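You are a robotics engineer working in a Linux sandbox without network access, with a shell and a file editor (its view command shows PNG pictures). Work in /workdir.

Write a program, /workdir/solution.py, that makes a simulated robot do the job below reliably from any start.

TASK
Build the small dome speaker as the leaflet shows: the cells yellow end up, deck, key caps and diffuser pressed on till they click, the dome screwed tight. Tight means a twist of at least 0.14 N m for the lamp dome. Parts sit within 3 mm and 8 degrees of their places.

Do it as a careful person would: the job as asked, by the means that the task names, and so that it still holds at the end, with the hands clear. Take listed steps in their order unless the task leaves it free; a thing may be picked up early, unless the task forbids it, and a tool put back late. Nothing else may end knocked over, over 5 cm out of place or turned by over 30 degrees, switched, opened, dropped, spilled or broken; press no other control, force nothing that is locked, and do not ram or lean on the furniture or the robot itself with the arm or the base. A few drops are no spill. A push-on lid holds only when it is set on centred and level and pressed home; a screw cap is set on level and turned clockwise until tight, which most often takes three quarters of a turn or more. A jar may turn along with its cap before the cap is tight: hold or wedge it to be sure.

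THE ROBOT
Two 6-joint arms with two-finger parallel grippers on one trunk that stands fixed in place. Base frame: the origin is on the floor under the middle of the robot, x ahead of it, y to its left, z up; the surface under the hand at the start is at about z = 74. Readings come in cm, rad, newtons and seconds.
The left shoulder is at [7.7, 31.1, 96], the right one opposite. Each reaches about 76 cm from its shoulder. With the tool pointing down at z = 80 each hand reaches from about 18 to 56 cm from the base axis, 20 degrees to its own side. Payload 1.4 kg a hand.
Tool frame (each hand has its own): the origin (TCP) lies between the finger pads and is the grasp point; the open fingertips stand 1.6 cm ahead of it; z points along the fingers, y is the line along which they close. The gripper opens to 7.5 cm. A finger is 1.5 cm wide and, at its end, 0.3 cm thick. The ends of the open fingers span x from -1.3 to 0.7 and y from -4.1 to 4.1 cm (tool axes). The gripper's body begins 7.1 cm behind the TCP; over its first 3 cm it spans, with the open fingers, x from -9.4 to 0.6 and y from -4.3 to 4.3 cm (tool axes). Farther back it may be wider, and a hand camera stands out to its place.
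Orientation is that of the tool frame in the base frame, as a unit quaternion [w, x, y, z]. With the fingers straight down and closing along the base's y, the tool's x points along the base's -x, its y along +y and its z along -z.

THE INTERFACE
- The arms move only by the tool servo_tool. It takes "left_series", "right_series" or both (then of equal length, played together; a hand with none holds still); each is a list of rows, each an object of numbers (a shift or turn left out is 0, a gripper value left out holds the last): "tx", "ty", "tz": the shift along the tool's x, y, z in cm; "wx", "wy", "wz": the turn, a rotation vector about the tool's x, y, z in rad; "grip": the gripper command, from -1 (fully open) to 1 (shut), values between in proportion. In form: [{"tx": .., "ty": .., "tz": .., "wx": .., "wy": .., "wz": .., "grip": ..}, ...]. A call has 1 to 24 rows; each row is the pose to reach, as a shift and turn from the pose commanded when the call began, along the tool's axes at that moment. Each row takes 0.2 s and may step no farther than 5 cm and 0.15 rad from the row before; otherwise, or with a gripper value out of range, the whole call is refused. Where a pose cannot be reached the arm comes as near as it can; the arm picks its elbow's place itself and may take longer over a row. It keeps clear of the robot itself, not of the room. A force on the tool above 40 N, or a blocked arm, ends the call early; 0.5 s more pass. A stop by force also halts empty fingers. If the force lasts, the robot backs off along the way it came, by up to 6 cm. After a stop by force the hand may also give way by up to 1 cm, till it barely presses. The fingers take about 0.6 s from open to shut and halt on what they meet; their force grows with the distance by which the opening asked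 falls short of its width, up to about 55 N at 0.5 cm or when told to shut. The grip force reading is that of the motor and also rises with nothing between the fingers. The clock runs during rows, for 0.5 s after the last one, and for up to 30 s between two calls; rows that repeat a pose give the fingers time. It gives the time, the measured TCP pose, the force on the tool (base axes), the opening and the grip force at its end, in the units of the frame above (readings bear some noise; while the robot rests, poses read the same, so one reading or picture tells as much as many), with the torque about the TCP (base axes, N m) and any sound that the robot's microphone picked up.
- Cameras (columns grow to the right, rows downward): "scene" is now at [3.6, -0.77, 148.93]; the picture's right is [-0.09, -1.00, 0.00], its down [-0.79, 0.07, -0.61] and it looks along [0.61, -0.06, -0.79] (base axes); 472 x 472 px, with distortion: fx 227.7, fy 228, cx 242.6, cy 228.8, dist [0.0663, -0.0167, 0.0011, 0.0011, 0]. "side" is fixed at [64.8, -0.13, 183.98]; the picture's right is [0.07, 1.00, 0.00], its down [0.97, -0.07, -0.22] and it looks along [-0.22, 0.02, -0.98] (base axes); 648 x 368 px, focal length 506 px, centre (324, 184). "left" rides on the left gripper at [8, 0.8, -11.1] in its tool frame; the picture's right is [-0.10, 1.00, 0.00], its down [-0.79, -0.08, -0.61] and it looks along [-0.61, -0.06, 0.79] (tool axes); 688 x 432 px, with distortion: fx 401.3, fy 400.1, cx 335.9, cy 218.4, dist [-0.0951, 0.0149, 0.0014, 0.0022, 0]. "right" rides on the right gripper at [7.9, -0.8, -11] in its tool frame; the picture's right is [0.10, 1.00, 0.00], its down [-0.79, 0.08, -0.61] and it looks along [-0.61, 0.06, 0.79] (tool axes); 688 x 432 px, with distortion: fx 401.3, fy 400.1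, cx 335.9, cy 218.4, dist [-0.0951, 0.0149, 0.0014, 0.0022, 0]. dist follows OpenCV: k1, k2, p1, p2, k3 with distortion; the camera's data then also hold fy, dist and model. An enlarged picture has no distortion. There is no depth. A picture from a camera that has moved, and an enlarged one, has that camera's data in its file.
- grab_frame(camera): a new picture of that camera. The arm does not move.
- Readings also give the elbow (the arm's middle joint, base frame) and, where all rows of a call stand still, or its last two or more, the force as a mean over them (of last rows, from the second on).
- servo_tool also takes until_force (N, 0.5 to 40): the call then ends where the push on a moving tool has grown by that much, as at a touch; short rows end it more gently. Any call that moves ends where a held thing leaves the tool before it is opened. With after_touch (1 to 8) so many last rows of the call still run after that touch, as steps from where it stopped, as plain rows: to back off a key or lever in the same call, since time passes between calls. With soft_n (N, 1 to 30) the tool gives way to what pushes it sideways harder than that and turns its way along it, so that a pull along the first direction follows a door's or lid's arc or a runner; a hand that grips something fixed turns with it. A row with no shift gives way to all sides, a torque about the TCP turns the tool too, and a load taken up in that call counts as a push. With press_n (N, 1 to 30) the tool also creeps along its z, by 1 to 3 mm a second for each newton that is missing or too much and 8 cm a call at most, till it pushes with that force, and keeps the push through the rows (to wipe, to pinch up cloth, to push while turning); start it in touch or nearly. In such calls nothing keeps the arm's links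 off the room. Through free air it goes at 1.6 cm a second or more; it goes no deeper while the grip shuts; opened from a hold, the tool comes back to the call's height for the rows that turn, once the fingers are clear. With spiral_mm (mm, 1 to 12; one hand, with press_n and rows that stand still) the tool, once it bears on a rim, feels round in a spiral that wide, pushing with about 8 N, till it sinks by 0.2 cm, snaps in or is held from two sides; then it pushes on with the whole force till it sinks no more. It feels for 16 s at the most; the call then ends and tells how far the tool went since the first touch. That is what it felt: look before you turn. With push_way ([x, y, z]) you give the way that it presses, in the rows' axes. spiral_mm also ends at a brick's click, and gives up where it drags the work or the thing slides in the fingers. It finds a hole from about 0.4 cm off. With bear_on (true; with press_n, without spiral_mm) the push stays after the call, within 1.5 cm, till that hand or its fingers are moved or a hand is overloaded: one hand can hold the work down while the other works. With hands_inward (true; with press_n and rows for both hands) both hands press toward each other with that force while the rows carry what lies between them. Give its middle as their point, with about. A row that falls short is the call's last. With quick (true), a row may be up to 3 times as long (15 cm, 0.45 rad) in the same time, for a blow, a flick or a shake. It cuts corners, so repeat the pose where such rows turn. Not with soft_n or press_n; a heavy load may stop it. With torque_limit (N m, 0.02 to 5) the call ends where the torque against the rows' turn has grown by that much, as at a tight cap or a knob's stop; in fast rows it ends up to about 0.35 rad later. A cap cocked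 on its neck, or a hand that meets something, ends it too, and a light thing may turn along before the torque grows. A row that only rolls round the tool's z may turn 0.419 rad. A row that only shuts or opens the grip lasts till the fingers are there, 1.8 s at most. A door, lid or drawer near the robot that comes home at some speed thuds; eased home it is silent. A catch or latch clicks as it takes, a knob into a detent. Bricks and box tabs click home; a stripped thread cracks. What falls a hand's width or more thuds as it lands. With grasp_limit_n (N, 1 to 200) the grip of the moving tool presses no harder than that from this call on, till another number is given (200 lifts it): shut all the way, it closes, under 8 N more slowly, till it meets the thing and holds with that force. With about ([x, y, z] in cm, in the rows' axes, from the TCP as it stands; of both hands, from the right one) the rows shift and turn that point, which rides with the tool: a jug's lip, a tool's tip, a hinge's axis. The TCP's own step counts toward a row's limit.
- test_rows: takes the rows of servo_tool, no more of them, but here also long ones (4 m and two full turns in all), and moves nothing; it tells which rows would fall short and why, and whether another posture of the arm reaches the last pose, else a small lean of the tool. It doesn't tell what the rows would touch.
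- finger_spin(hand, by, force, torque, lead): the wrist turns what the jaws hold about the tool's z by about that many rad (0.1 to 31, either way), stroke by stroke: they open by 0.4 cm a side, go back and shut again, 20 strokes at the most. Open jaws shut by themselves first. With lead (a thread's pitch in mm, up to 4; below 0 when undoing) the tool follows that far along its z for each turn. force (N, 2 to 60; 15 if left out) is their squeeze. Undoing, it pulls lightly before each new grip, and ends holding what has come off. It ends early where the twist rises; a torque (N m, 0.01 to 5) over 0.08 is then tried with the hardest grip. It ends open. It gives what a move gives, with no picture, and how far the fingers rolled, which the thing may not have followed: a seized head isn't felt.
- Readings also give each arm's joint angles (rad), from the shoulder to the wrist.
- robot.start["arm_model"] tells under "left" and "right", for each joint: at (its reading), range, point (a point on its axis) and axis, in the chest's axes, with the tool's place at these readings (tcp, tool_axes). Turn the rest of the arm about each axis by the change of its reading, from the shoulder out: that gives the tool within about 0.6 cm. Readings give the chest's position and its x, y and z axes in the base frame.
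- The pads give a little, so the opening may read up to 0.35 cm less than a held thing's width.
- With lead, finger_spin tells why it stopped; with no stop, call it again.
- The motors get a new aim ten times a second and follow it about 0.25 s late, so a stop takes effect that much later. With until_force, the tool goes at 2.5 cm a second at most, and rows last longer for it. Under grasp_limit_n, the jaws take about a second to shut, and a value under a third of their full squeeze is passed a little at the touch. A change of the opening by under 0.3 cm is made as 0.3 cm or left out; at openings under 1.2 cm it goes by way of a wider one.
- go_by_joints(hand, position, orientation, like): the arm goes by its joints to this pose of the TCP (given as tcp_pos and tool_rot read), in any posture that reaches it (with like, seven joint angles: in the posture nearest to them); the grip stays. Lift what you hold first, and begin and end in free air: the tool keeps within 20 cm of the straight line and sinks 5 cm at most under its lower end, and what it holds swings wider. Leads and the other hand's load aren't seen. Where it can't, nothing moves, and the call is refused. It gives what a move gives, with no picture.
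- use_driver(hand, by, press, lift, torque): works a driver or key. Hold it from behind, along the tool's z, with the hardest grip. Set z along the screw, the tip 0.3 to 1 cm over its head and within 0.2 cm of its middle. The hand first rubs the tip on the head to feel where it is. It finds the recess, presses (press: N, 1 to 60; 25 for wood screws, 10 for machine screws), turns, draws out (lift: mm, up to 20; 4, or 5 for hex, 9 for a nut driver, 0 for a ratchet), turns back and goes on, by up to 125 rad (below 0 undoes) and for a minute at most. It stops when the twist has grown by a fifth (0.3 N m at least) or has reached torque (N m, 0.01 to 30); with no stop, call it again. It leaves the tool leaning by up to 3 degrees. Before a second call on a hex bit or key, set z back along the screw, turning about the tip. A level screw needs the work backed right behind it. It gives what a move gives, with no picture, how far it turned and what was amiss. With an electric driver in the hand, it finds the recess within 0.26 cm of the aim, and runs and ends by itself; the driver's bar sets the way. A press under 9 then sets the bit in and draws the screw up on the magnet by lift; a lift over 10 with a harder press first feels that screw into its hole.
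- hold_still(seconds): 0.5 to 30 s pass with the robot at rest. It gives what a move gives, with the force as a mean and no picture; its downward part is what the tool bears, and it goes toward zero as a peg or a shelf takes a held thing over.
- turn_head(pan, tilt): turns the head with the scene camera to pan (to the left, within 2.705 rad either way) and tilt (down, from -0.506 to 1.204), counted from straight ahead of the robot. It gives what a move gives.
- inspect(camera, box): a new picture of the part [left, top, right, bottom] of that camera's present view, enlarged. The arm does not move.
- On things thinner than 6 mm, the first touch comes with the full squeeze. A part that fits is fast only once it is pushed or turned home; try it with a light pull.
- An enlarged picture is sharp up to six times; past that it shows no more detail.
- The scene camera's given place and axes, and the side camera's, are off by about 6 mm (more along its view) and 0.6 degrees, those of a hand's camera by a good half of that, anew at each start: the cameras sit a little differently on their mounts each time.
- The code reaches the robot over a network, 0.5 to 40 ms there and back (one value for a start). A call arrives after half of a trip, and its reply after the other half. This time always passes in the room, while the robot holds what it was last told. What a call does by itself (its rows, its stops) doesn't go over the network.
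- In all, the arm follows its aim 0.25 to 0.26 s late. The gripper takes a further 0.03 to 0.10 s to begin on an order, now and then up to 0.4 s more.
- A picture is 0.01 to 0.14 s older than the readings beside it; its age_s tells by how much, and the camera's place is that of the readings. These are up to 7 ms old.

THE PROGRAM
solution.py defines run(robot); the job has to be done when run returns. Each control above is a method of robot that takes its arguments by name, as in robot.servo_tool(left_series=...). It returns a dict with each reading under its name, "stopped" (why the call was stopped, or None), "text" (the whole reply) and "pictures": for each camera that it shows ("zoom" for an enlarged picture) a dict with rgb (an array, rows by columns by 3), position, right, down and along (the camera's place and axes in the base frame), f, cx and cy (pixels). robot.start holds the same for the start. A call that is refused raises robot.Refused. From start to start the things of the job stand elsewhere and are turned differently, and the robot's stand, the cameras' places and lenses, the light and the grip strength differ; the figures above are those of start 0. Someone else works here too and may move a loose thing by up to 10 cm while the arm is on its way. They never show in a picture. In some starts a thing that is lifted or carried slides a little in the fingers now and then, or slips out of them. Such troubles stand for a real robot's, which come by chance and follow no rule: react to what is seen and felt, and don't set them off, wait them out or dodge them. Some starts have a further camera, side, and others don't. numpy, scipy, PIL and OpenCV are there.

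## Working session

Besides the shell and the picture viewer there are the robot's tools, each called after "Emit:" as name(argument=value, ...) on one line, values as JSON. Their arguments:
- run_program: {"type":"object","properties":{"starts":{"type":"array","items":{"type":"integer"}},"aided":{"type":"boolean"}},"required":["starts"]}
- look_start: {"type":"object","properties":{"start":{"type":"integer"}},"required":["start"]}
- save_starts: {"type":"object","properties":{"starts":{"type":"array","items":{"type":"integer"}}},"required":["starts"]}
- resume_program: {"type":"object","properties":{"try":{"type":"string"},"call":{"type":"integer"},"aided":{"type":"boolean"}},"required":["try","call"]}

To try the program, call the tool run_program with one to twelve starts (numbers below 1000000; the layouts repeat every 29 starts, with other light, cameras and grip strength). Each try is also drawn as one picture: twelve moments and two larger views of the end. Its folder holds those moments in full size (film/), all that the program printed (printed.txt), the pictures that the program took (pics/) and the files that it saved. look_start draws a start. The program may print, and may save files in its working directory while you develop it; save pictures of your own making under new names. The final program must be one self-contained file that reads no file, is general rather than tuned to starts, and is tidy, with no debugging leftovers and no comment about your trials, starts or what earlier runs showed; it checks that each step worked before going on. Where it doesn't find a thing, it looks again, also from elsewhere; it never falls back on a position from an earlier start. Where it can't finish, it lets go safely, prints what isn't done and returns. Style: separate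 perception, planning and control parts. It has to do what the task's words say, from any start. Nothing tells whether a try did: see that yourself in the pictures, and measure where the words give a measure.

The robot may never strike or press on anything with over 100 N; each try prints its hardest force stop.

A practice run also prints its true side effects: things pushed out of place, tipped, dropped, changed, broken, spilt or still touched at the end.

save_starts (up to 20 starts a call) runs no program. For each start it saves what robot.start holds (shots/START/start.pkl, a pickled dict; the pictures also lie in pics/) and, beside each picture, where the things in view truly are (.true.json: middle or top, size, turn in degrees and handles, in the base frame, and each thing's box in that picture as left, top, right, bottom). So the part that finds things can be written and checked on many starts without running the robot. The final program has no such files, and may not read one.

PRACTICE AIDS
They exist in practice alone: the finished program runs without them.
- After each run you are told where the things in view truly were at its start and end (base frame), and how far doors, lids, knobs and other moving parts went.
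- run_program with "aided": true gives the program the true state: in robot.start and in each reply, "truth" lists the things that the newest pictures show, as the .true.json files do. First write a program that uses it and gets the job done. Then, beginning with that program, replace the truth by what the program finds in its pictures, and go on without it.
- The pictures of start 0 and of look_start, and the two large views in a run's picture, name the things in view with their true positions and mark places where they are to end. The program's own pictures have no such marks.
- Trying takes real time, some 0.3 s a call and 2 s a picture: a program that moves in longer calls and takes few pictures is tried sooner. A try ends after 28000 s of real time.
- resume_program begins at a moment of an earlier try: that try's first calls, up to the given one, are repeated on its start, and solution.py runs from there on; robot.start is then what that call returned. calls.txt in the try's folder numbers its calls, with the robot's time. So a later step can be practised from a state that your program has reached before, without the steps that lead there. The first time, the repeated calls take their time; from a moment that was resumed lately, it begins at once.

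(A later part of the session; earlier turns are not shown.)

```bash
cd /workdir; for s in 17 20 22; do echo "=== $s"; grep -E "FAULT|TROUBLE|RESULT|TEXT|find (grille|dome|diffuser|deck)" runs/030_start$s/log.txt | cut -c1-170 | head -70; done
```

```text
=== 17
[15 8s] find grille True [ 56.38 -43.36  78.76] -0 [-0.  0.  1.] 
[15 8s] find deck True [ 57.98 -28.96  75.32] -60 [ 0. -0.  1.] 
[15 8s] find dome True [ 48.87 -35.96  77.48] -0 [-0. -0.  1.] 
[15 8s] find diffuser True [ 46.87 -45.55  76.15] -0 [-0.  0.  1.] 
[49 66s] TEXT servo_tool stopped in row 1 (right hand): the held thing left the tool; the commanded pose is now the measured one
[49 66s] TROUBLE the right hand was stopped on its way
[153 215s] FAULT slip at [40.13  6.33 86.91] row 11 of 23
[154 216s] TROUBLE the left hand was stopped on its way
[305 393s] RESULT cell OK 176
[331 417s] FAULT slip at [41.35 13.86 85.51] row 6 of 11
[332 418s] TROUBLE the left hand was stopped on its way
[391 478s] RESULT spacer OK 86
[419 512s] FAULT slip at [ 52.26 -26.86  94.24] row 6 of 16
[420 513s] TROUBLE the right hand was stopped on its way
[435 525s] find grille True [ 58.16 -33.12  80.01] -61 [-0.   -0.24  0.97] [([58.6, -33.9, 79.9], 14)]
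[443 545s] find grille True [ 58.1  -32.93  80.08] -119 [-0.   -0.24  0.97] [([58.6, -33.9, 79.9], 14)]
[482 586s] RESULT grille OK 91
[511 617s] FAULT slip at [ 48.51 -33.5   87.48] row 7 of 31
[512 618s] TROUBLE the right hand was stopped on its way
[527 630s] find diffuser True [ 48.08 -45.59  75.65] -97 [-0.13 -0.99 -0.  ] [([48.5, -46.3, 75.5], 90)]
[536 666s] find diffuser True [ 48.47 -45.45  75.52] -101 [-0.19 -0.98  0.07] [([48.5, -46.3, 75.5], 90)]
[582 723s] find diffuser True [ 28.99 -19.98  75.3 ] 111 [-0.36  0.93 -0.09] [([29.9, -20.3, 75.1], 90)]
[625 771s] find diffuser True [ 28.95 -20.69  76.19] 83 [ 0. -0.  1.] [([29.8, -21.0, 75.9], 0)]
[663 811s] RESULT diffuser OK 181
[689 838s] FAULT slip at [ 43.69 -15.62  87.15] row 8 of 16
[690 840s] TROUBLE the right hand was stopped on its way
[705 852s] find dome True [ 34.5  -22.61  77.59] 49 [-0.06  0.07  1.  ] [([35.5, -23.2, 74.7], 180)]
[714 872s] find dome False [ 34.5  -22.61  77.59] 49 [-0.06  0.07  1.  ] [([37.8, -24.5, 74.7], 180)]
[714 872s] TROUBLE the dome is not where it was
[729 890s] find dome True [ 38.9  -24.98  77.58] 49 [-0.08  0.09  0.99] [([39.9, -25.7, 74.7], 180)]
[735 902s] find dome False [ 38.9  -24.98  77.58] 49 [-0.08  0.09  0.99] [([41.3, -26.5, 74.7], 180)]
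[740 908s] find dome False [ 38.9  -24.98  77.58] 49 [-0.08  0.09  0.99] [([42.0, -26.9, 74.7], 180)]
[746 915s] find dome False [ 38.9  -24.98  77.58] 49 [-0.08  0.09  0.99] [([42.7, -27.4, 74.7], 180)]
[751 925s] find dome False [ 38.9  -24.98  77.58] 49 [-0.08  0.09  0.99] [([43.7, -28.0, 74.7], 180)]
[758 935s] find dome False [ 38.9  -24.98  77.58] 49 [-0.08  0.09  0.99] [([44.9, -28.8, 74.7], 180)]
[763 946s] find dome True [ 45.2  -28.36  77.39] -74 [ 0.27 -0.96 -0.07] [([46.1, -29.6, 74.7], 180)]
[770 958s] find dome True [ 47.12 -29.63  77.25] -120 [-0.05  0.    1.  ] [([47.7, -30.3, 74.7], 180)]
[774 966s] TROUBLE the dome is not where it was
[790 980s] find dome True [ 49.1  -30.95  77.56] 121 [-0.17  0.15  0.97] [([50.2, -32.0, 74.7], 180)]
[790 980s] find diffuser True [ 53.63 -45.77  76.36] -15 [-0.  0.  1.] 
[797 998s] find dome True [ 52.14 -32.5   76.77] 121 [0.   0.02 1.  ] [([52.2, -33.3, 74.7], 180)]
[803 1009s] TROUBLE the dome is not under the hand
[818 1022s] find dome True [ 50.49 -32.8   77.69] 121 [-0.  0.  1.] 
[818 1022s] find diffuser True [ 67.46 -51.11  76.36] -15 [0. 0. 1.] 
[825 1035s] TROUBLE the dome is not where it was
[840 1047s] find dome False [ 50.49 -32.8    3.41] 121 [-0.  0.  1.] 
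[846 1054s] find dome True [ 50.44 -32.57  77.78] -120 [-0.08 -0.23  0.97] [([50.2, -32.8, 77.2], 150)]
[854 1068s] find dome True [ 49.95 -31.79  77.03] -153 [-0.89 -0.45 -0.02] [([50.2, -32.8, 77.2], 150)]
[857 1076s] TROUBLE the dome is not where it was
[871 1086s] find dome True [ 50.49 -32.74  77.58] 122 [-0.16  0.03  0.99] [([50.2, -32.8, 77.2], 150)]
[877 1102s] find dome False [ 50.49 -32.74  77.58] 122 [-0.16  0.03  0.99] [([50.2, -32.8, 77.2], 150)]
[877 1102s] TROUBLE the dome is not where it was
[891 1116s] find dome False [ 50.49 -32.74   3.3 ] 122 [-0.16  0.03  0.99] [([50.2, -32.8, 77.2], 150)]
[897 1128s] find dome False [ 50.49 -32.74   3.3 ] 122 [-0.16  0.03  0.99] [([50.2, -32.8, 77.2], 150)]
[903 1136s] find dome False [ 50.49 -32.74   3.3 ] 122 [-0.16  0.03  0.99] [([50.2, -32.8, 77.2], 150)]
[909 1144s] find dome False [ 50.49 -32.74   3.3 ] 122 [-0.16  0.03  0.99] [([50.2, -32.8, 77.2], 150)]
[914 1154s] find dome False [ 50.49 -32.74   3.3 ] 122 [-0.16  0.03  0.99] [([50.2, -32.8, 77.2], 150)]
[919 1163s] find dome False [ 50.49 -32.74   3.3 ] 122 [-0.16  0.03  0.99] [([50.2, -32.8, 77.2], 150)]
[925 1171s] find dome True [ 47.79 -31.88  77.69] 155 [ 0.02  0.09 -1.  ] [([50.2, -32.8, 77.2], 150)]
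[933 1184s] find dome False [ 47.79 -31.88  77.69] 155 [ 0.02  0.09 -1.  ] [([50.2, -32.8, 77.2], 150)]
[933 1184s] TROUBLE the dome is not where it was
[933 1184s] RESULT dome the dome is not where it was 270
=== 20
[15 10s] find grille True [ 55.05 -39.82  78.63] 0 [-0.  0.  1.] 
[15 10s] find deck True [ 54.54 -25.43  75.19] -51 [ 0. -0.  1.] 
[15 10s] find dome True [ 46.54 -33.66  77.36] -0 [-0. -0.  1.] 
[15 10s] find diffuser True [ 46.07 -43.38  76.03] -0 [-0.  0.  1.] 
[106 138s] TEXT servo_tool heard: thud
[106 138s] FAULT slip at [ 47.38 -16.02  94.48] row 9 of 15
[107 139s] TROUBLE the right hand was stopped on its way
[122 152s] find grille True [50.08 -6.41 78.8 ] 179 [-0.21  0.05  0.98] [([49.0, -6.8, 78.7], 90)]
[130 176s] find grille True [49.98 -7.24 77.83] -119 [-0.01 -0.17  0.99] [([49.0, -6.8, 78.7], 90)]
[133 182s] TROUBLE the grille is not where it was
[147 194s] find grille True [47.9  -6.63 78.32] 2 [0.29 0.1  0.95] [([49.0, -6.8, 78.7], 90)]
[153 212s] find grille False [47.9  -6.63 78.32] 2 [0.29 0.1  0.95] [([49.0, -6.8, 78.7], 90)]
[158 222s] find grille False [47.9  -6.63 78.32] 2 [0.29 0.1  0.95] [([49.0, -6.8, 78.7], 90)]
[164 233s] find grille True [67.83  8.74 78.54] 58 [0.24 0.21 0.95] [([49.0, -6.8, 78.7], 90)]
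[171 248s] find grille False [67.83  8.74 78.54] 58 [0.24 0.21 0.95] [([49.0, -6.8, 78.7], 90)]
[171 248s] TROUBLE the grille is not where it was
[185 264s] find grille False [67.83  8.74  4.85] 58 [0.24 0.21 0.95] [([49.0, -6.8, 78.7], 90)]
[190 280s] find grille False [67.83  8.74  4.85] 58 [0.24 0.21 0.95] [([49.0, -6.8, 78.7], 90)]
[195 290s] find grille False [67.83  8.74  4.85] 58 [0.24 0.21 0.95] [([49.0, -6.8, 78.7], 90)]
[200 300s] find grille False [67.83  8.74  4.85] 58 [0.24 0.21 0.95] [([49.0, -6.8, 78.7], 90)]
[205 310s] find grille False [67.83  8.74  4.85] 58 [0.24 0.21 0.95] [([49.0, -6.8, 78.7], 90)]
[212 323s] find grille False [67.83  8.74  4.85] 58 [0.24 0.21 0.95] [([49.0, -6.8, 78.7], 90)]
[217 334s] find grille True [ 68.59 -55.13  79.25] -59 [ 0.16 -0.13  0.98] [([49.0, -6.8, 78.7], 90)]
[224 349s] find grille False [ 68.59 -55.13  79.25] -59 [ 0.16 -0.13  0.98] [([49.0, -6.8, 78.7], 90)]
[224 349s] TROUBLE the grille is not where it was
[240 363s] find grille True [47.88 -6.62 78.3 ] 2 [0.29 0.1  0.95] [([49.0, -6.8, 78.7], 90)]
[246 378s] find grille False [47.88 -6.62 78.3 ] 2 [0.29 0.1  0.95] [([49.0, -6.8, 78.7], 90)]
[251 387s] find grille False [47.88 -6.62 78.3 ] 2 [0.29 0.1  0.95] [([49.0, -6.8, 78.7], 90)]
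[256 396s] find grille False [47.88 -6.62 78.3 ] 2 [0.29 0.1  0.95] [([49.0, -6.8, 78.7], 90)]
[261 405s] find grille False [47.88 -6.62 78.3 ] 2 [0.29 0.1  0.95] [([49.0, -6.8, 78.7], 90)]
[266 416s] find grille False [47.88 -6.62 78.3 ] 2 [0.29 0.1  0.95] [([49.0, -6.8, 78.7], 90)]
[271 425s] find grille True [ 70.07 -57.24  79.27] -1 [ 0.16 -0.13  0.98] [([49.0, -6.8, 78.7], 90)]
[277 438s] find grille False [ 70.07 -57.24  79.27] -1 [ 0.16 -0.13  0.98] [([49.0, -6.8, 78.7], 90)]
[277 438s] TROUBLE the grille is not where it was
[291 452s] find grille True [47.88 -6.61 78.3 ] 2 [0.29 0.1  0.95] [([49.0, -6.8, 78.7], 90)]
[297 470s] find grille False [47.88 -6.61 78.3 ] 2 [0.29 0.1  0.95] [([49.0, -6.8, 78.7], 90)]
[297 470s] TROUBLE the grille is not where it was
[312 485s] find grille False [47.88 -6.61  4.61] 2 [0.29 0.1  0.95] [([49.0, -6.8, 78.7], 90)]
[319 501s] find grille False [47.88 -6.61  4.61] 2 [0.29 0.1  0.95] [([49.0, -6.8, 78.7], 90)]
[325 511s] find grille False [47.88 -6.61  4.61] 2 [0.29 0.1  0.95] [([49.0, -6.8, 78.7], 90)]
[330 521s] find grille False [47.88 -6.61  4.61] 2 [0.29 0.1  0.95] [([49.0, -6.8, 78.7], 90)]
[335 530s] find grille False [47.88 -6.61  4.61] 2 [0.29 0.1  0.95] [([49.0, -6.8, 78.7], 90)]
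[340 543s] find grille False [47.88 -6.61  4.61] 2 [0.29 0.1  0.95] [([49.0, -6.8, 78.7], 90)]
[345 552s] find grille False [47.88 -6.61  4.61] 2 [0.29 0.1  0.95] [([49.0, -6.8, 78.7], 90)]
[351 566s] find grille False [47.88 -6.61  4.61] 2 [0.29 0.1  0.95] [([49.0, -6.8, 78.7], 90)]
[357 576s] find grille False [47.88 -6.61  4.61] 2 [0.29 0.1  0.95] [([49.0, -6.8, 78.7], 90)]
[362 584s] find grille False [47.88 -6.61  4.61] 2 [0.29 0.1  0.95] [([49.0, -6.8, 78.7], 90)]
[368 592s] find grille True [ 34.65 -51.51  78.78] -62 [ 0.02 -0.29  0.96] [([49.0, -6.8, 78.7], 90)]
[375 603s] find grille False [ 34.65 -51.51  78.78] -62 [ 0.02 -0.29  0.96] [([49.0, -6.8, 78.7], 90)]
[375 603s] TROUBLE the grille is not where it was
[389 615s] find grille False [ 34.65 -51.52   5.07] -62 [ 0.02 -0.29  0.96] [([49.0, -6.8, 78.7], 90)]
[395 630s] find grille False [ 34.65 -51.52   5.07] -62 [ 0.02 -0.29  0.96] [([49.0, -6.8, 78.7], 90)]
[400 639s] find grille False [ 34.65 -51.52   5.07] -62 [ 0.02 -0.29  0.96] [([49.0, -6.8, 78.7], 90)]
[405 648s] find grille False [ 34.65 -51.52   5.07] -62 [ 0.02 -0.29  0.96] [([49.0, -6.8, 78.7], 90)]
[410 657s] find grille False [ 34.65 -51.52   5.07] -62 [ 0.02 -0.29  0.96] [([49.0, -6.8, 78.7], 90)]
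[416 668s] find grille False [ 34.65 -51.52   5.07] -62 [ 0.02 -0.29  0.96] [([49.0, -6.8, 78.7], 90)]
[421 677s] find grille True [ 68.47 -55.83  79.23] -2 [ 0.17 -0.13  0.98] [([49.0, -6.8, 78.7], 90)]
[429 691s] find grille False [ 68.47 -55.83  79.23] -2 [ 0.17 -0.13  0.98] [([49.0, -6.8, 78.7], 90)]
[429 691s] TROUBLE the grille is not where it was
[429 691s] RESULT grille the grille is not where it was 347
[468 740s] FAULT slip at [44.09 -7.85 86.64] row 8 of 14
[469 742s] TROUBLE the right hand was stopped on its way
[485 755s] find grille True [37.47 -1.33 79.14] -1 [ 0.22 -0.07  0.97] [([39.2, -2.0, 78.7], 90)]
[485 755s] find deck True [ 49.15 -14.21  75.26] -69 [-0.01  0.19  0.98] [([48.2, -14.3, 75.8], 11)]
[494 795s] find deck True [ 49.05 -13.95  75.28] -69 [-0.01  0.19  0.98] [([48.2, -14.3, 75.8], 11)]
[532 844s] RESULT deck OK 93
[558 869s] TEXT servo_tool heard: thud
[558 869s] FAULT slip at [ 47.81 -28.01  87.45] row 5 of 16
[559 870s] TROUBLE the right hand was stopped on its way
[574 882s] find diffuser True [ 50.98 -29.99  75.07] 55 [0.58 0.82 0.03] [([46.7, -38.2, 76.3], 0)]
=== 22
[15 8s] find grille True [ 51.39 -37.9   78.69] -0 [-0.  0.  1.] 
[15 8s] find deck True [ 53.82 -23.6   75.23] -63 [ 0. -0.  1.] 
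[15 8s] find dome True [ 44.29 -30.04  77.41] 0 [-0. -0.  1.] 
[15 8s] find diffuser True [ 41.79 -39.51  76.07] -0 [-0.  0.  1.] 
[26 44s] TROUBLE the foot is not where it was
[129 164s] FAULT slip at [37.23  6.13 88.13] row 5 of 9
[130 165s] TROUBLE the left hand was stopped on its way
[175 224s] TEXT servo_tool stopped in row 4 (left hand): the held thing left the tool; the commanded pose is now the measured one
[175 224s] TROUBLE the left hand was stopped
[327 402s] RESULT cell OK 222
[357 437s] FAULT slip at [ 46.65 -21.04  94.71] row 7 of 14
[358 438s] TROUBLE the right hand was stopped on its way
[373 450s] find grille True [ 41.93 -19.23  80.45] -58 [ 0.23 -0.16  0.96] [([43.1, -19.0, 79.9], 85)]
[382 471s] find grille False [ 41.93 -19.23  80.45] -58 [ 0.23 -0.16  0.96] [([43.1, -19.0, 79.9], 85)]
[382 471s] TROUBLE the grille is not where it was
[397 487s] find grille True [ 46.15 -20.99  79.57] 61 [0.01 0.22 0.97] [([43.1, -19.0, 79.9], 85)]
[403 501s] find grille False [ 46.15 -20.99  79.57] 61 [0.01 0.22 0.97] [([43.1, -19.0, 79.9], 85)]
[409 508s] find grille False [ 46.15 -20.99  79.57] 61 [0.01 0.22 0.97] [([43.1, -19.0, 79.9], 85)]
[414 515s] find grille False [ 46.15 -20.99  79.57] 61 [0.01 0.22 0.97] [([43.1, -19.0, 79.9], 85)]
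[419 524s] find grille False [ 46.15 -20.99  79.57] 61 [0.01 0.22 0.97] [([43.1, -19.0, 79.9], 85)]
[425 534s] find grille True [ 57.67 -72.78  80.02] -2 [ 0.19 -0.18  0.96] [([43.1, -19.0, 79.9], 85)]
[434 552s] find grille False [ 57.67 -72.78  80.02] -2 [ 0.19 -0.18  0.96] [([43.1, -19.0, 79.9], 85)]
[434 552s] TROUBLE the grille is not where it was
[448 565s] find grille True [ 46.81 -21.23  78.67] -2 [ 0.12 -0.09  0.99] [([43.1, -19.0, 79.9], 85)]
[455 582s] find grille False [ 46.81 -21.23  78.67] -2 [ 0.12 -0.09  0.99] [([43.1, -19.0, 79.9], 85)]
[455 582s] TROUBLE the grille is not where it was
[469 596s] find grille True [ 41.93 -19.22  80.43] -58 [ 0.23 -0.16  0.96] [([43.1, -19.0, 79.9], 85)]
[475 610s] find grille False [ 41.93 -19.22  80.43] -58 [ 0.23 -0.16  0.96] [([43.1, -19.0, 79.9], 85)]
[481 618s] find grille False [ 41.93 -19.22  80.43] -58 [ 0.23 -0.16  0.96] [([43.1, -19.0, 79.9], 85)]
[486 626s] find grille False [ 41.93 -19.22  80.43] -58 [ 0.23 -0.16  0.96] [([43.1, -19.0, 79.9], 85)]
[492 636s] find grille False [ 41.93 -19.22  80.43] -58 [ 0.23 -0.16  0.96] [([43.1, -19.0, 79.9], 85)]
[497 646s] find grille True [ 58.45 -71.76  79.7 ] -59 [ 0.19 -0.19  0.96] [([43.1, -19.0, 79.9], 85)]
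[506 664s] find grille False [ 58.45 -71.76  79.7 ] -59 [ 0.19 -0.19  0.96] [([43.1, -19.0, 79.9], 85)]
[506 664s] TROUBLE the grille is not where it was
[520 677s] find grille True [ 41.88 -19.21  80.51] -58 [ 0.25 -0.17  0.95] [([43.1, -19.0, 79.9], 85)]
[527 695s] find grille False [ 41.88 -19.21  80.51] -58 [ 0.25 -0.17  0.95] [([43.1, -19.0, 79.9], 85)]
[527 695s] TROUBLE the grille is not where it was
[541 708s] find grille False [ 41.88 -19.2    6.34] -58 [ 0.25 -0.17  0.95] [([43.1, -19.0, 79.9], 85)]
[547 722s] find grille False [ 41.88 -19.2    6.34] -58 [ 0.25 -0.17  0.95] [([43.1, -19.0, 79.9], 85)]
[552 729s] find grille False [ 41.88 -19.2    6.34] -58 [ 0.25 -0.17  0.95] [([43.1, -19.0, 79.9], 85)]
[558 737s] find grille False [ 41.88 -19.2    6.34] -58 [ 0.25 -0.17  0.95] [([43.1, -19.0, 79.9], 85)]
[563 745s] find grille False [ 41.88 -19.2    6.34] -58 [ 0.25 -0.17  0.95] [([43.1, -19.0, 79.9], 85)]
[568 755s] find grille True [ 59.07 -71.31  79.76] -2 [ 0.2  -0.19  0.96] [([43.1, -19.0, 79.9], 85)]
[576 772s] find grille False [ 59.07 -71.31  79.76] -2 [ 0.2  -0.19  0.96] [([43.1, -19.0, 79.9], 85)]
[576 772s] TROUBLE the grille is not where it was
[590 785s] find grille False [ 59.07 -71.3    5.58] -2 [ 0.2  -0.19  0.96] [([43.1, -19.0, 79.9], 85)]
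[596 798s] find grille False [ 59.07 -71.3    5.58] -2 [ 0.2  -0.19  0.96] [([43.1, -19.0, 79.9], 85)]
[601 805s] find grille False [ 59.07 -71.3    5.58] -2 [ 0.2  -0.19  0.96] [([43.1, -19.0, 79.9], 85)]
[606 812s] find grille False [ 59.07 -71.3    5.58] -2 [ 0.2  -0.19  0.96] [([43.1, -19.0, 79.9], 85)]
[611 821s] find grille False [ 59.07 -71.3    5.58] -2 [ 0.2  -0.19  0.96] [([43.1, -19.0, 79.9], 85)]
[616 830s] find grille True [ 58.11 -71.56  79.78] -59 [ 0.2  -0.19  0.96] [([43.1, -19.0, 79.9], 85)]
[627 849s] find grille False [ 58.11 -71.56  79.78] -59 [ 0.2  -0.19  0.96] [([43.1, -19.0, 79.9], 85)]
[627 849s] TROUBLE the grille is not where it was
[627 849s] RESULT grille the grille is not where it was 300
[663 892s] TEXT servo_tool heard: thud
[663 892s] FAULT slip at [ 41.69 -34.11  87.45] row 2 of 14
[664 893s] TROUBLE the right hand was stopped on its way
[680 906s] find grille False [ 58.05 -71.6    5.6 ] -59 [ 0.2  -0.19  0.96] [([43.1, -19.0, 79.9], 85)]
[680 906s] find diffuser True [ 39.65 -26.2   75.42] -93 [-0.05 -1.   -0.01] [([41.2, -38.8, 76.3], 0)]
[689 945s] find diffuser True [ 39.9  -26.86  75.37] 154 [-0.9   0.43 -0.02] [([41.2, -38.8, 76.3], 0)]
[692 952s] TROUBLE the diffuser is not where it was
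[706 964s] find grille False [ 58.05 -71.6    5.6 ] -59 [ 0.2  -0.19  0.96] [([43.1, -19.0, 79.9], 85)]
[706 964s] find diffuser True [ 40.14 -39.16  76.23] 154 [-0.  0.  1.] [([41.2, -38.8, 76.3], 0)]
[712 993s] find diffuser True [ 67.76 -26.85  75.42] 91 [-0.02  1.    0.02] [([41.2, -38.8, 76.3], 0)]
[721 1012s] find diffuser False [ 67.76 -26.85  75.42] 91 [-0.02  1.    0.02] [([41.2, -38.8, 76.3], 0)]
[721 1012s] TROUBLE the diffuser is not where it was
[737 1029s] find grille False [ 58.05 -71.6    5.6 ] -59 [ 0.2  -0.19  0.96] [([43.1, -19.0, 79.9], 85)]
[737 1029s] find diffuser True [ 55.52 -17.81  75.42] 61 [ 0.48  0.88 -0.  ] [([41.2, -38.8, 76.3], 0)]
[743 1065s] find diffuser True [ 49.57 -17.11  74.91] -107 [-0.3  -0.95  0.05] [([41.2, -38.8, 76.3], 0)]
[746 1072s] TROUBLE the diffuser is not where it was
```

```bash
cd /workdir; awk '/^\[918 /,0' runs/030_start22/log.txt | grep -E "FAULT|TROUBLE|RESULT|TEXT|find (dome|diffuser)|travel|lower|clamp" | cut -c1-170 | head -70; echo; awk '/^\[763 /,/^\[826 /' runs/030_start17/log.txt | grep -E "TROUBLE|travel|lower|clamp|dome|deck" | cut -c1-190
```

```text
[918 1363s] TEXT servo_tool heard: thud
[918 1363s] FAULT slip at [ 42.39 -21.41  90.83] row 3 of 11
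[919 1364s] clamp gap 0.0
[919 1364s] TROUBLE the right hand was stopped on its way
[926 1373s] travel l [25. 45. 98.] h34 t-0 miss [ 0.27 -0.12 -0.13] gap 7.47
[928 1377s] travel r [ 24. -48.  98.] h-40 t-0 miss [ 0.44 -0.12  0.13] gap 1.0
[935 1377s] find dome True [ 33.01 -24.57  77.64] 120 [-0.08  0.09  0.99] [([34.3, -24.6, 74.7], 180)]
[938 1394s] travel l [23.04 19.18 99.11] h-65 t40 miss [0.38 0.17 0.02] gap 7.47
[944 1403s] travel r [ 32.32 -25.83  84.16] h61 t20 miss [0.09 0.01 0.33] gap 6.85
[945 1403s] find dome True [ 35.59 -25.02  76.87] -69 [ 0.08 -0.06 -1.  ] [([36.6, -25.0, 77.0], 179)]
[948 1412s] travel r [ 34.18 -25.26  83.39] h10 t20 miss [0.11 0.2  0.14] gap 6.85
[955 1421s] travel r [ 35.59 -22.25  83.18] h101 t0 miss [0.18 0.03 0.3 ] gap 6.85
[956 1421s] TROUBLE the dome is not under the hand
[962 1429s] travel l [25. 45. 98.] h34 t-0 miss [ 0.22 -0.24 -0.12] gap 7.47
[966 1438s] travel r [ 24. -48.  98.] h-40 t-0 miss [-0.    0.08 -0.15] gap 6.85
[973 1438s] find dome True [ 37.15 -19.7   77.46] -177 [-0.06  0.06  1.  ] [([38.2, -19.6, 74.7], 180)]
[973 1438s] find diffuser False [ 40.58 -39.41   1.93] -120 [0. 0. 1.] 
[976 1450s] travel l [23.04 19.18 99.11] h-65 t40 miss [ 0.18  0.27 -0.07] gap 7.47
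[979 1456s] travel r [ 36.62 -21.03  83.98] h68 t20 miss [ 0.25 -0.22  0.45] gap 6.85
[980 1456s] find dome False [ 37.15 -19.7   77.46] -177 [-0.06  0.06  1.  ] [([41.0, -19.7, 75.0], 180)]
[980 1456s] TROUBLE the dome is not where it was
[985 1467s] travel l [25. 45. 98.] h34 t-0 miss [ 0.31 -0.25 -0.13] gap 7.47
[988 1474s] travel r [ 24. -48.  98.] h-40 t-0 miss [ 0.23  0.05 -0.34] gap 6.85
[995 1474s] find dome True [ 43.58 -19.33  77.51] 121 [-0.11  0.08  0.99] [([44.9, -19.1, 74.7], 180)]
[995 1474s] find diffuser True [ 50.25 -13.94  76.23] -120 [-0. -0.  1.] 
[996 1482s] TEXT servo_tool heard: thud, thud
[997 1482s] travel l [25. 45. 98.] h34 t-0 miss [ 0.1  -0.06 -0.03] gap 7.47
[1001 1488s] travel r [ 23.38 -21.25  95.79] h-6 t15 miss [ 0.14 -0.06 -0.02] gap 7.45
[1002 1488s] find dome False [ 43.58 -19.33  77.51] 121 [-0.11  0.08  0.99] [([-4.0, 11.5, 88.6], 127)]
[1004 1489s] travel l [25. 45. 98.] h34 t-0 miss [ 0.08 -0.01 -0.01] gap 7.47
[1006 1492s] travel r [ 23.21 -23.4   95.79] h-44 t15 miss [ 0.1   0.26 -0.01] gap 7.45
[1007 1492s] find dome False [ 43.58 -19.33  77.51] 121 [-0.11  0.08  0.99] [([-4.0, 11.5, 88.6], 127)]
[1009 1494s] travel l [25. 45. 98.] h34 t-0 miss [ 0.08 -0.01 -0.01] gap 7.47
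[1011 1499s] travel r [ 22.61 -15.94  95.79] h40 t15 miss [ 0.25 -0.28  0.04] gap 7.45
[1012 1499s] find dome False [ 43.58 -19.33  77.51] 121 [-0.11  0.08  0.99] [([-4.0, 11.5, 88.6], 127)]
[1014 1502s] travel l [25. 45. 98.] h34 t-0 miss [ 0.08 -0.01 -0.  ] gap 7.47
[1016 1505s] travel r [ 37.71 -30.    95.79] h0 t15 miss [-0.11  0.21 -0.1 ] gap 7.45
[1017 1505s] find dome False [ 43.58 -19.33  77.51] 121 [-0.11  0.08  0.99] [([-4.0, 11.5, 88.6], 127)]
[1019 1506s] travel l [25. 45. 98.] h34 t-0 miss [ 0.02 -0.02  0.05] gap 7.47
[1021 1509s] travel r [ 38.81 -15.09  95.79] h24 t15 miss [ 0.07 -0.24 -0.03] gap 7.45
[1022 1509s] find dome False [ 43.58 -19.33  77.51] 121 [-0.11  0.08  0.99] [([-4.0, 11.5, 88.6], 127)]
[1024 1510s] travel l [25. 45. 98.] h34 t-0 miss [ 0.02 -0.02  0.04] gap 7.47
[1026 1514s] travel r [ 38.62 -43.35  95.79] h-22 t15 miss [ 0.14  0.2  -0.13] gap 7.45
[1027 1514s] find dome False [ 43.58 -19.33  77.51] 121 [-0.11  0.08  0.99] [([-4.0, 11.5, 88.6], 127)]
[1029 1517s] travel r [ 24. -48.  98.] h-40 t-0 miss [ 0.05 -0.09 -0.06] gap 7.45
[1031 1521s] travel l [22.62 15.94 95.79] h-40 t15 miss [-0.07  0.1   0.01] gap 7.47
[1032 1521s] find dome False [ 43.58 -19.33  77.51] 121 [-0.11  0.08  0.99] [([-4.0, 11.5, 88.6], 127)]
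[1034 1523s] travel r [ 24. -48.  98.] h-40 t-0 miss [ 0.03 -0.08 -0.08] gap 7.45
[1037 1526s] travel l [38.81 15.09 95.79] h-24 t15 miss [-0.31 -0.01  0.13] gap 7.47
[1038 1526s] find dome False [ 43.58 -19.33  77.51] 121 [-0.11  0.08  0.99] [([-4.0, 11.5, 88.6], 127)]
[1040 1528s] travel r [ 24. -48.  98.] h-40 t-0 miss [-0.05  0.05 -0.01] gap 7.45
[1042 1530s] travel l [37.71 30.   95.79] h0 t15 miss [ 0.31 -0.04 -0.02] gap 7.47
[1043 1530s] find dome False [ 43.58 -19.33  77.51] 121 [-0.11  0.08  0.99] [([-4.0, 11.5, 88.6], 127)]
[1045 1532s] travel r [ 24. -48.  98.] h-40 t-0 miss [-0.05  0.04  0.  ] gap 7.45
[1047 1535s] travel l [22.   39.16 95.79] h-36 t15 miss [0.09 0.02 0.1 ] gap 7.47
[1048 1535s] find dome False [ 43.58 -19.33  77.51] 121 [-0.11  0.08  0.99] [([-4.0, 11.5, 88.6], 127)]
[1050 1537s] travel r [ 24. -48.  98.] h-40 t-0 miss [-0.    0.06  0.01] gap 7.45
[1052 1541s] travel l [38.62 43.34 95.79] h22 t15 miss [-0.25  0.2   0.05] gap 7.47
[1053 1541s] find dome False [ 43.58 -19.33  77.51] 121 [-0.11  0.08  0.99] [([-4.0, 11.5, 88.6], 127)]
[1057 1547s] travel l [23.04 19.18 99.11] h-65 t40 miss [ 0.3  -0.11 -0.11] gap 7.47
[1060 1552s] travel r [ 42.2  -19.72  84.03] h16 t20 miss [ 0.12 -0.    0.53] gap 6.85
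[1061 1552s] find dome False [ 43.58 -19.33  77.51] 121 [-0.11  0.08  0.99] [([-4.0, 11.5, 88.6], 127)]
[1061 1552s] TROUBLE the dome is not where it was
[1066 1564s] travel l [25. 45. 98.] h34 t-0 miss [ 0.05 -0.39  0.  ] gap 7.47
[1068 1568s] travel r [ 24. -48.  98.] h-40 t-0 miss [-0.03  0.19 -0.22] gap 6.85
[1075 1568s] find dome False [ 43.58 -19.33   3.36] 121 [-0.11  0.08  0.99] [([-4.0, 11.5, 88.6], 127)]
[1075 1568s] find diffuser True [ 60.48 -19.18  76.24] -120 [0. 0. 1.] 
[1077 1574s] travel l [25. 45. 98.] h34 t-0 miss [ 0.04 -0.11  0.06] gap 7.47
[1081 1580s] travel r [ 23.38 -21.25  95.79] h-6 t15 miss [ 0.03 -0.07  0.03] gap 7.45
[1082 1580s] find dome False [ 43.58 -19.33   3.36] 121 [-0.11  0.08  0.99] [([-4.0, 11.5, 88.6], 127)]

[763 946s] find dome True [ 45.2  -28.36  77.39] -74 [ 0.27 -0.96 -0.07] [([46.1, -29.6, 74.7], 180)]
[763 946s] STEP fit dome
[765 953s] travel l [22.49 19.68 99.13] h-65 t40 miss [ 0.09 -0.27  0.07] gap 7.46
[769 958s] travel r [ 43.77 -28.42  83.91] h2 t20 miss [-0.03  0.03  0.2 ] gap 6.86
[770 958s] find dome True [ 47.12 -29.63  77.25] -120 [-0.05  0.    1.  ] [([47.7, -30.3, 74.7], 180)]
[773 966s] travel r [ 46.21 -30.73  83.77] h51 t20 miss [0.08 0.06 0.25] gap 6.86
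[774 966s]   sight p162 r dome NO sc 0.45 n 109 col 0.37 sur -1/-1 d [0.01 0.99 0.  ] [-2.6  0.9  0.7] err [-1.48  1.27  2.55]  lean 2.8/180
[774 966s] TROUBLE the dome is not where it was
[780 974s] travel l [25. 45. 98.] h34 t-0 miss [ 0.17 -0.17 -0.03] gap 7.46
[783 980s] travel r [ 24. -48.  98.] h-40 t-0 miss [ 0.12  0.04 -0.33] gap 6.86
[790 980s]   sight p165 h deck OK2 sc 0.54 n 174 col 0.87 sur 0 d [5.27 5.01 0.1 ] [-0.4  0.  -6.5] err [-0.59  1.1   0.14] yaw 1.5 lean 0.1/0
[790 980s] find dome True [ 49.1  -30.95  77.56] 121 [-0.17  0.15  0.97] [([50.2, -32.0, 74.7], 180)]
[790 980s] STEP fit dome
[794 994s] travel l [22.49 19.67 99.13] h-65 t40 miss [0.18 0.23 0.06] gap 7.46
[796 998s] travel r [ 47.67 -30.92  84.08] h-1 t20 miss [-0.23 -0.33  0.07] gap 6.86
[797 998s] find dome True [ 52.14 -32.5   76.77] 121 [0.   0.02 1.  ] [([52.2, -33.3, 74.7], 180)]
[799 1005s] travel r [ 51.27 -31.35  83.29] h-53 t20 miss [ 0.16 -0.19  0.19] gap 6.86
[800 1005s]   sight p171 r dome OK2 sc 0.49 n 109 col 0.50 sur 1 d [-0.76 -0.04  0.49] [-0.3  1.2 -0.1] err [-0.48  0.73  2.56]  lean 1.8/180
[802 1009s] travel r [ 52.34 -33.04  83.41] h-9 t5 miss [0.06 0.15 0.09] gap 6.86
[803 1009s]   sight p172 r dome NO sc 0.41 n 109 col 0.43 sur -1/-1 d [-0.45 -0.27  0.12] [-0.3 -1.3  2.4] err [-0.98  1.13  2.56]  lean 1.8/180
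[803 1009s] TROUBLE the dome is not under the hand
[808 1017s] travel l [25. 45. 98.] h34 t-0 miss [ 0.24 -0.17 -0.05] gap 7.46
[811 1022s] travel r [ 24. -48.  98.] h-40 t-0 miss [ 0.27 -0.05  0.06] gap 6.86
[818 1022s]   sight p175 h deck OK2 sc 0.55 n 164 col 0.90 sur 0 d [4.   4.2  0.08] [-0.4  0.1  6.7] err [-0.5   1.16  0.14] yaw 2.2 lean 0.2/0
[818 1022s]   sight p176 h dome NO sc 0.35 n 43 col 0.86 sur -1/-1 d [ 0.83  1.1  -0.07] [-0.7  0.9  2.8] err [ 2.32 -0.27  0.06]  lean 1.8/150
[818 1022s] find dome True [ 50.49 -32.8   77.69] 121 [-0.  0.  1.] 
[818 1022s] STEP fit dome
[821 1031s] travel l [22.49 19.67 99.13] h-65 t40 miss [0.08 0.21 0.07] gap 7.46
[824 1035s] travel r [ 49.64 -31.65  84.21] h-54 t20 miss [ 0.21 -0.05  0.41] gap 6.86
[825 1035s]   sight p180 r dome NO sc 0.31 n 110 col 0.84 sur -1/-1 d [ 0.31  0.12 -0.21] [-0.4  0.3  0.1] err [ 0.29 -0.    0.49]  lean 0.0/150
[825 1035s] TROUBLE the dome is not where it was
[831 1043s] travel l [25. 45. 98.] h34 t-0 miss [ 0.2  -0.26 -0.03] gap 7.46
[833 1047s] travel r [ 24. -48.  98.] h-40 t-0 miss [ 0.15  0.11 -0.26] gap 6.86
[840 1047s]   sight p183 h deck OK sc 0.64 n 161 col 0.88 sur 0 d [-0.01 -0.01  0.01] [-0.3  0.  -0.1] err [-0.5   1.16  0.14] yaw 2.2 lean 0.2/0
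[840 1047s] find dome False [ 50.49 -32.8    3.41] 121 [-0.  0.  1.] 
[842 1050s] travel l [25. 45. 98.] h34 t-0 miss [ 0.05 -0.   -0.04] gap 7.46
[845 1054s] travel r [ 40.29 -32.34  95.79] h-4 t15 miss [-0.29 -0.14 -0.09] gap 7.46
[846 1054s] find dome True [ 50.44 -32.57  77.78] -120 [-0.08 -0.23  0.97] [([50.2, -32.8, 77.2], 150)]
[846 1054s] STEP fit dome
[850 1064s] travel l [22.49 19.67 99.13] h-65 t40 miss [0.34 0.22 0.07] gap 7.46
[853 1068s] travel r [ 49.46 -33.61  84.3 ] h47 t20 miss [-0.02  0.39  0.28] gap 6.86
[854 1068s] find dome True [ 49.95 -31.79  77.03] -153 [-0.89 -0.45 -0.02] [([50.2, -32.8, 77.2], 150)]
[856 1076s] travel r [ 48.52 -31.73  83.55] h-2 t20 miss [ 0.03 -0.19 -0.28] gap 6.86
[857 1076s]   sight p190 r dome NO sc 0.21 n 104 col 0.76 sur -1/-1 d [-0.19  0.28 -0.01] [4.8 1.6 0.2] err [-0.25  1.01 -0.17]  lean 91.1/150
[857 1076s] TROUBLE the dome is not where it was
[862 1083s] travel l [25. 45. 98.] h34 t-0 miss [ 0.13 -0.25 -0.04] gap 7.46
[864 1086s] travel r [ 24. -48.  98.] h-40 t-0 miss [ 0.13  0.17 -0.34] gap 6.86
[871 1086s]   sight p193 h deck OK sc 0.63 n 164 col 0.89 sur 0 d [-0.01 -0.01  0.  ] [-0.3 -0.  -0.1] err [-0.5   1.16  0.14] yaw 2.2 lean 0.2/0
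[871 1086s] find dome True [ 50.49 -32.74  77.58] 122 [-0.16  0.03  0.99] [([50.2, -32.8, 77.2], 150)]
[871 1086s] STEP fit dome
[874 1098s] travel l [22.49 19.67 99.13] h-65 t40 miss [0.19 0.26 0.04] gap 7.46
[876 1102s] travel r [ 49.06 -32.65  84.1 ] h-4 t20 miss [-0.2  -0.36  0.21] gap 6.86
[877 1102s] find dome False [ 50.49 -32.74  77.58] 122 [-0.16  0.03  0.99] [([50.2, -32.8, 77.2], 150)]
[877 1102s] TROUBLE the dome is not where it was
[882 1113s] travel l [25. 45. 98.] h34 t-0 miss [ 0.21 -0.3  -0.14] gap 7.46
[884 1116s] travel r [ 24. -48.  98.] h-40 t-0 miss [ 0.31  0.2  -0.18] gap 6.86
[891 1116s]   sight p201 h deck OK sc 0.64 n 164 col 0.88 sur 0 d [-0.02 -0.02  0.02] [-0.3  0.  -0.1] err [-0.5   1.16  0.14] yaw 2.2 lean 0.2/0
[891 1116s] find dome False [ 50.49 -32.74   3.3 ] 122 [-0.16  0.03  0.99] [([50.2, -32.8, 77.2], 150)]
[893 1124s] travel l [25. 45. 98.] h34 t-0 miss [ 0.08  0.01 -0.02] gap 7.46
[896 1128s] travel r [ 40.29 -32.34  95.79] h-4 t15 miss [-0.26 -0.27  0.12] gap 7.46
[897 1128s] find dome False [ 50.49 -32.74   3.3 ] 122 [-0.16  0.03  0.99] [([50.2, -32.8, 77.2], 150)]
[899 1133s] travel l [25. 45. 98.] h34 t-0 miss [0.1  0.01 0.  ] gap 7.46
[902 1136s] travel r [ 37.71 -30.    95.79] h0 t15 miss [ 0.06 -0.09 -0.07] gap 7.46
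[903 1136s] find dome False [ 50.49 -32.74   3.3 ] 122 [-0.16  0.03  0.99] [([50.2, -32.8, 77.2], 150)]
[905 1141s] travel l [25. 45. 98.] h34 t-0 miss [0.1  0.01 0.01] gap 7.46
[908 1144s] travel r [ 38.62 -43.35  95.79] h-22 t15 miss [0.05 0.26 0.17] gap 7.46
[909 1144s] find dome False [ 50.49 -32.74   3.3 ] 122 [-0.16  0.03  0.99] [([50.2, -32.8, 77.2], 150)]
[911 1151s] travel l [25. 45. 98.] h34 t-0 miss [0.04 0.02 0.03] gap 7.46
[913 1154s] travel r [ 23.21 -23.4   95.79] h-44 t15 miss [0.24 0.01 0.05] gap 7.46
[914 1154s] find dome False [ 50.49 -32.74   3.3 ] 122 [-0.16  0.03  0.99] [([50.2, -32.8, 77.2], 150)]
[916 1159s] travel l [25. 45. 98.] h34 t-0 miss [0.05 0.03 0.03] gap 7.46
[918 1163s] travel r [ 38.81 -15.09  95.79] h24 t15 miss [-0.16 -0.16  0.07] gap 7.46
[919 1163s] find dome False [ 50.49 -32.74   3.3 ] 122 [-0.16  0.03  0.99] [([50.2, -32.8, 77.2], 150)]
[921 1168s] travel l [25. 45. 98.] h34 t-0 miss [0.05 0.03 0.02] gap 7.46
[924 1171s] travel r [ 22.61 -15.94  95.79] h40 t15 miss [ 0.29  0.07 -0.09] gap 7.46
[925 1171s] find dome True [ 47.79 -31.88  77.69] 155 [ 0.02  0.09 -1.  ] [([50.2, -32.8, 77.2], 150)]
[925 1171s] STEP fit dome
[928 1179s] travel l [22.48 19.67 99.13] h-65 t40 miss [-0.03  0.17 -0.1 ] gap 7.46
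[932 1184s] travel r [ 46.35 -31.82  84.21] h-3 t20 miss [0.26 0.06 0.25] gap 6.86
[933 1184s] find dome False [ 47.79 -31.88  77.69] 155 [ 0.02  0.09 -1.  ] [([50.2, -32.8, 77.2], 150)]
[933 1184s] TROUBLE the dome is not where it was
[933 1184s] RESULT dome the dome is not where it was 270
[940 1197s] travel l [25. 45. 98.] h34 t-0 miss [ 0.11 -0.23 -0.14] gap 7.46
[942 1200s] travel r [ 24. -48.  98.] h-40 t-0 miss [ 0.21  0.13 -0.34] gap 6.86
[948 1205s] travel l [25. 45. 98.] h34 t-0 miss [ 0.02 -0.18 -0.06] gap 7.46
[950 1206s] travel r [ 24. -48.  98.] h-40 t-0 miss [ 0.16  0.11 -0.2 ] gap 6.86
```

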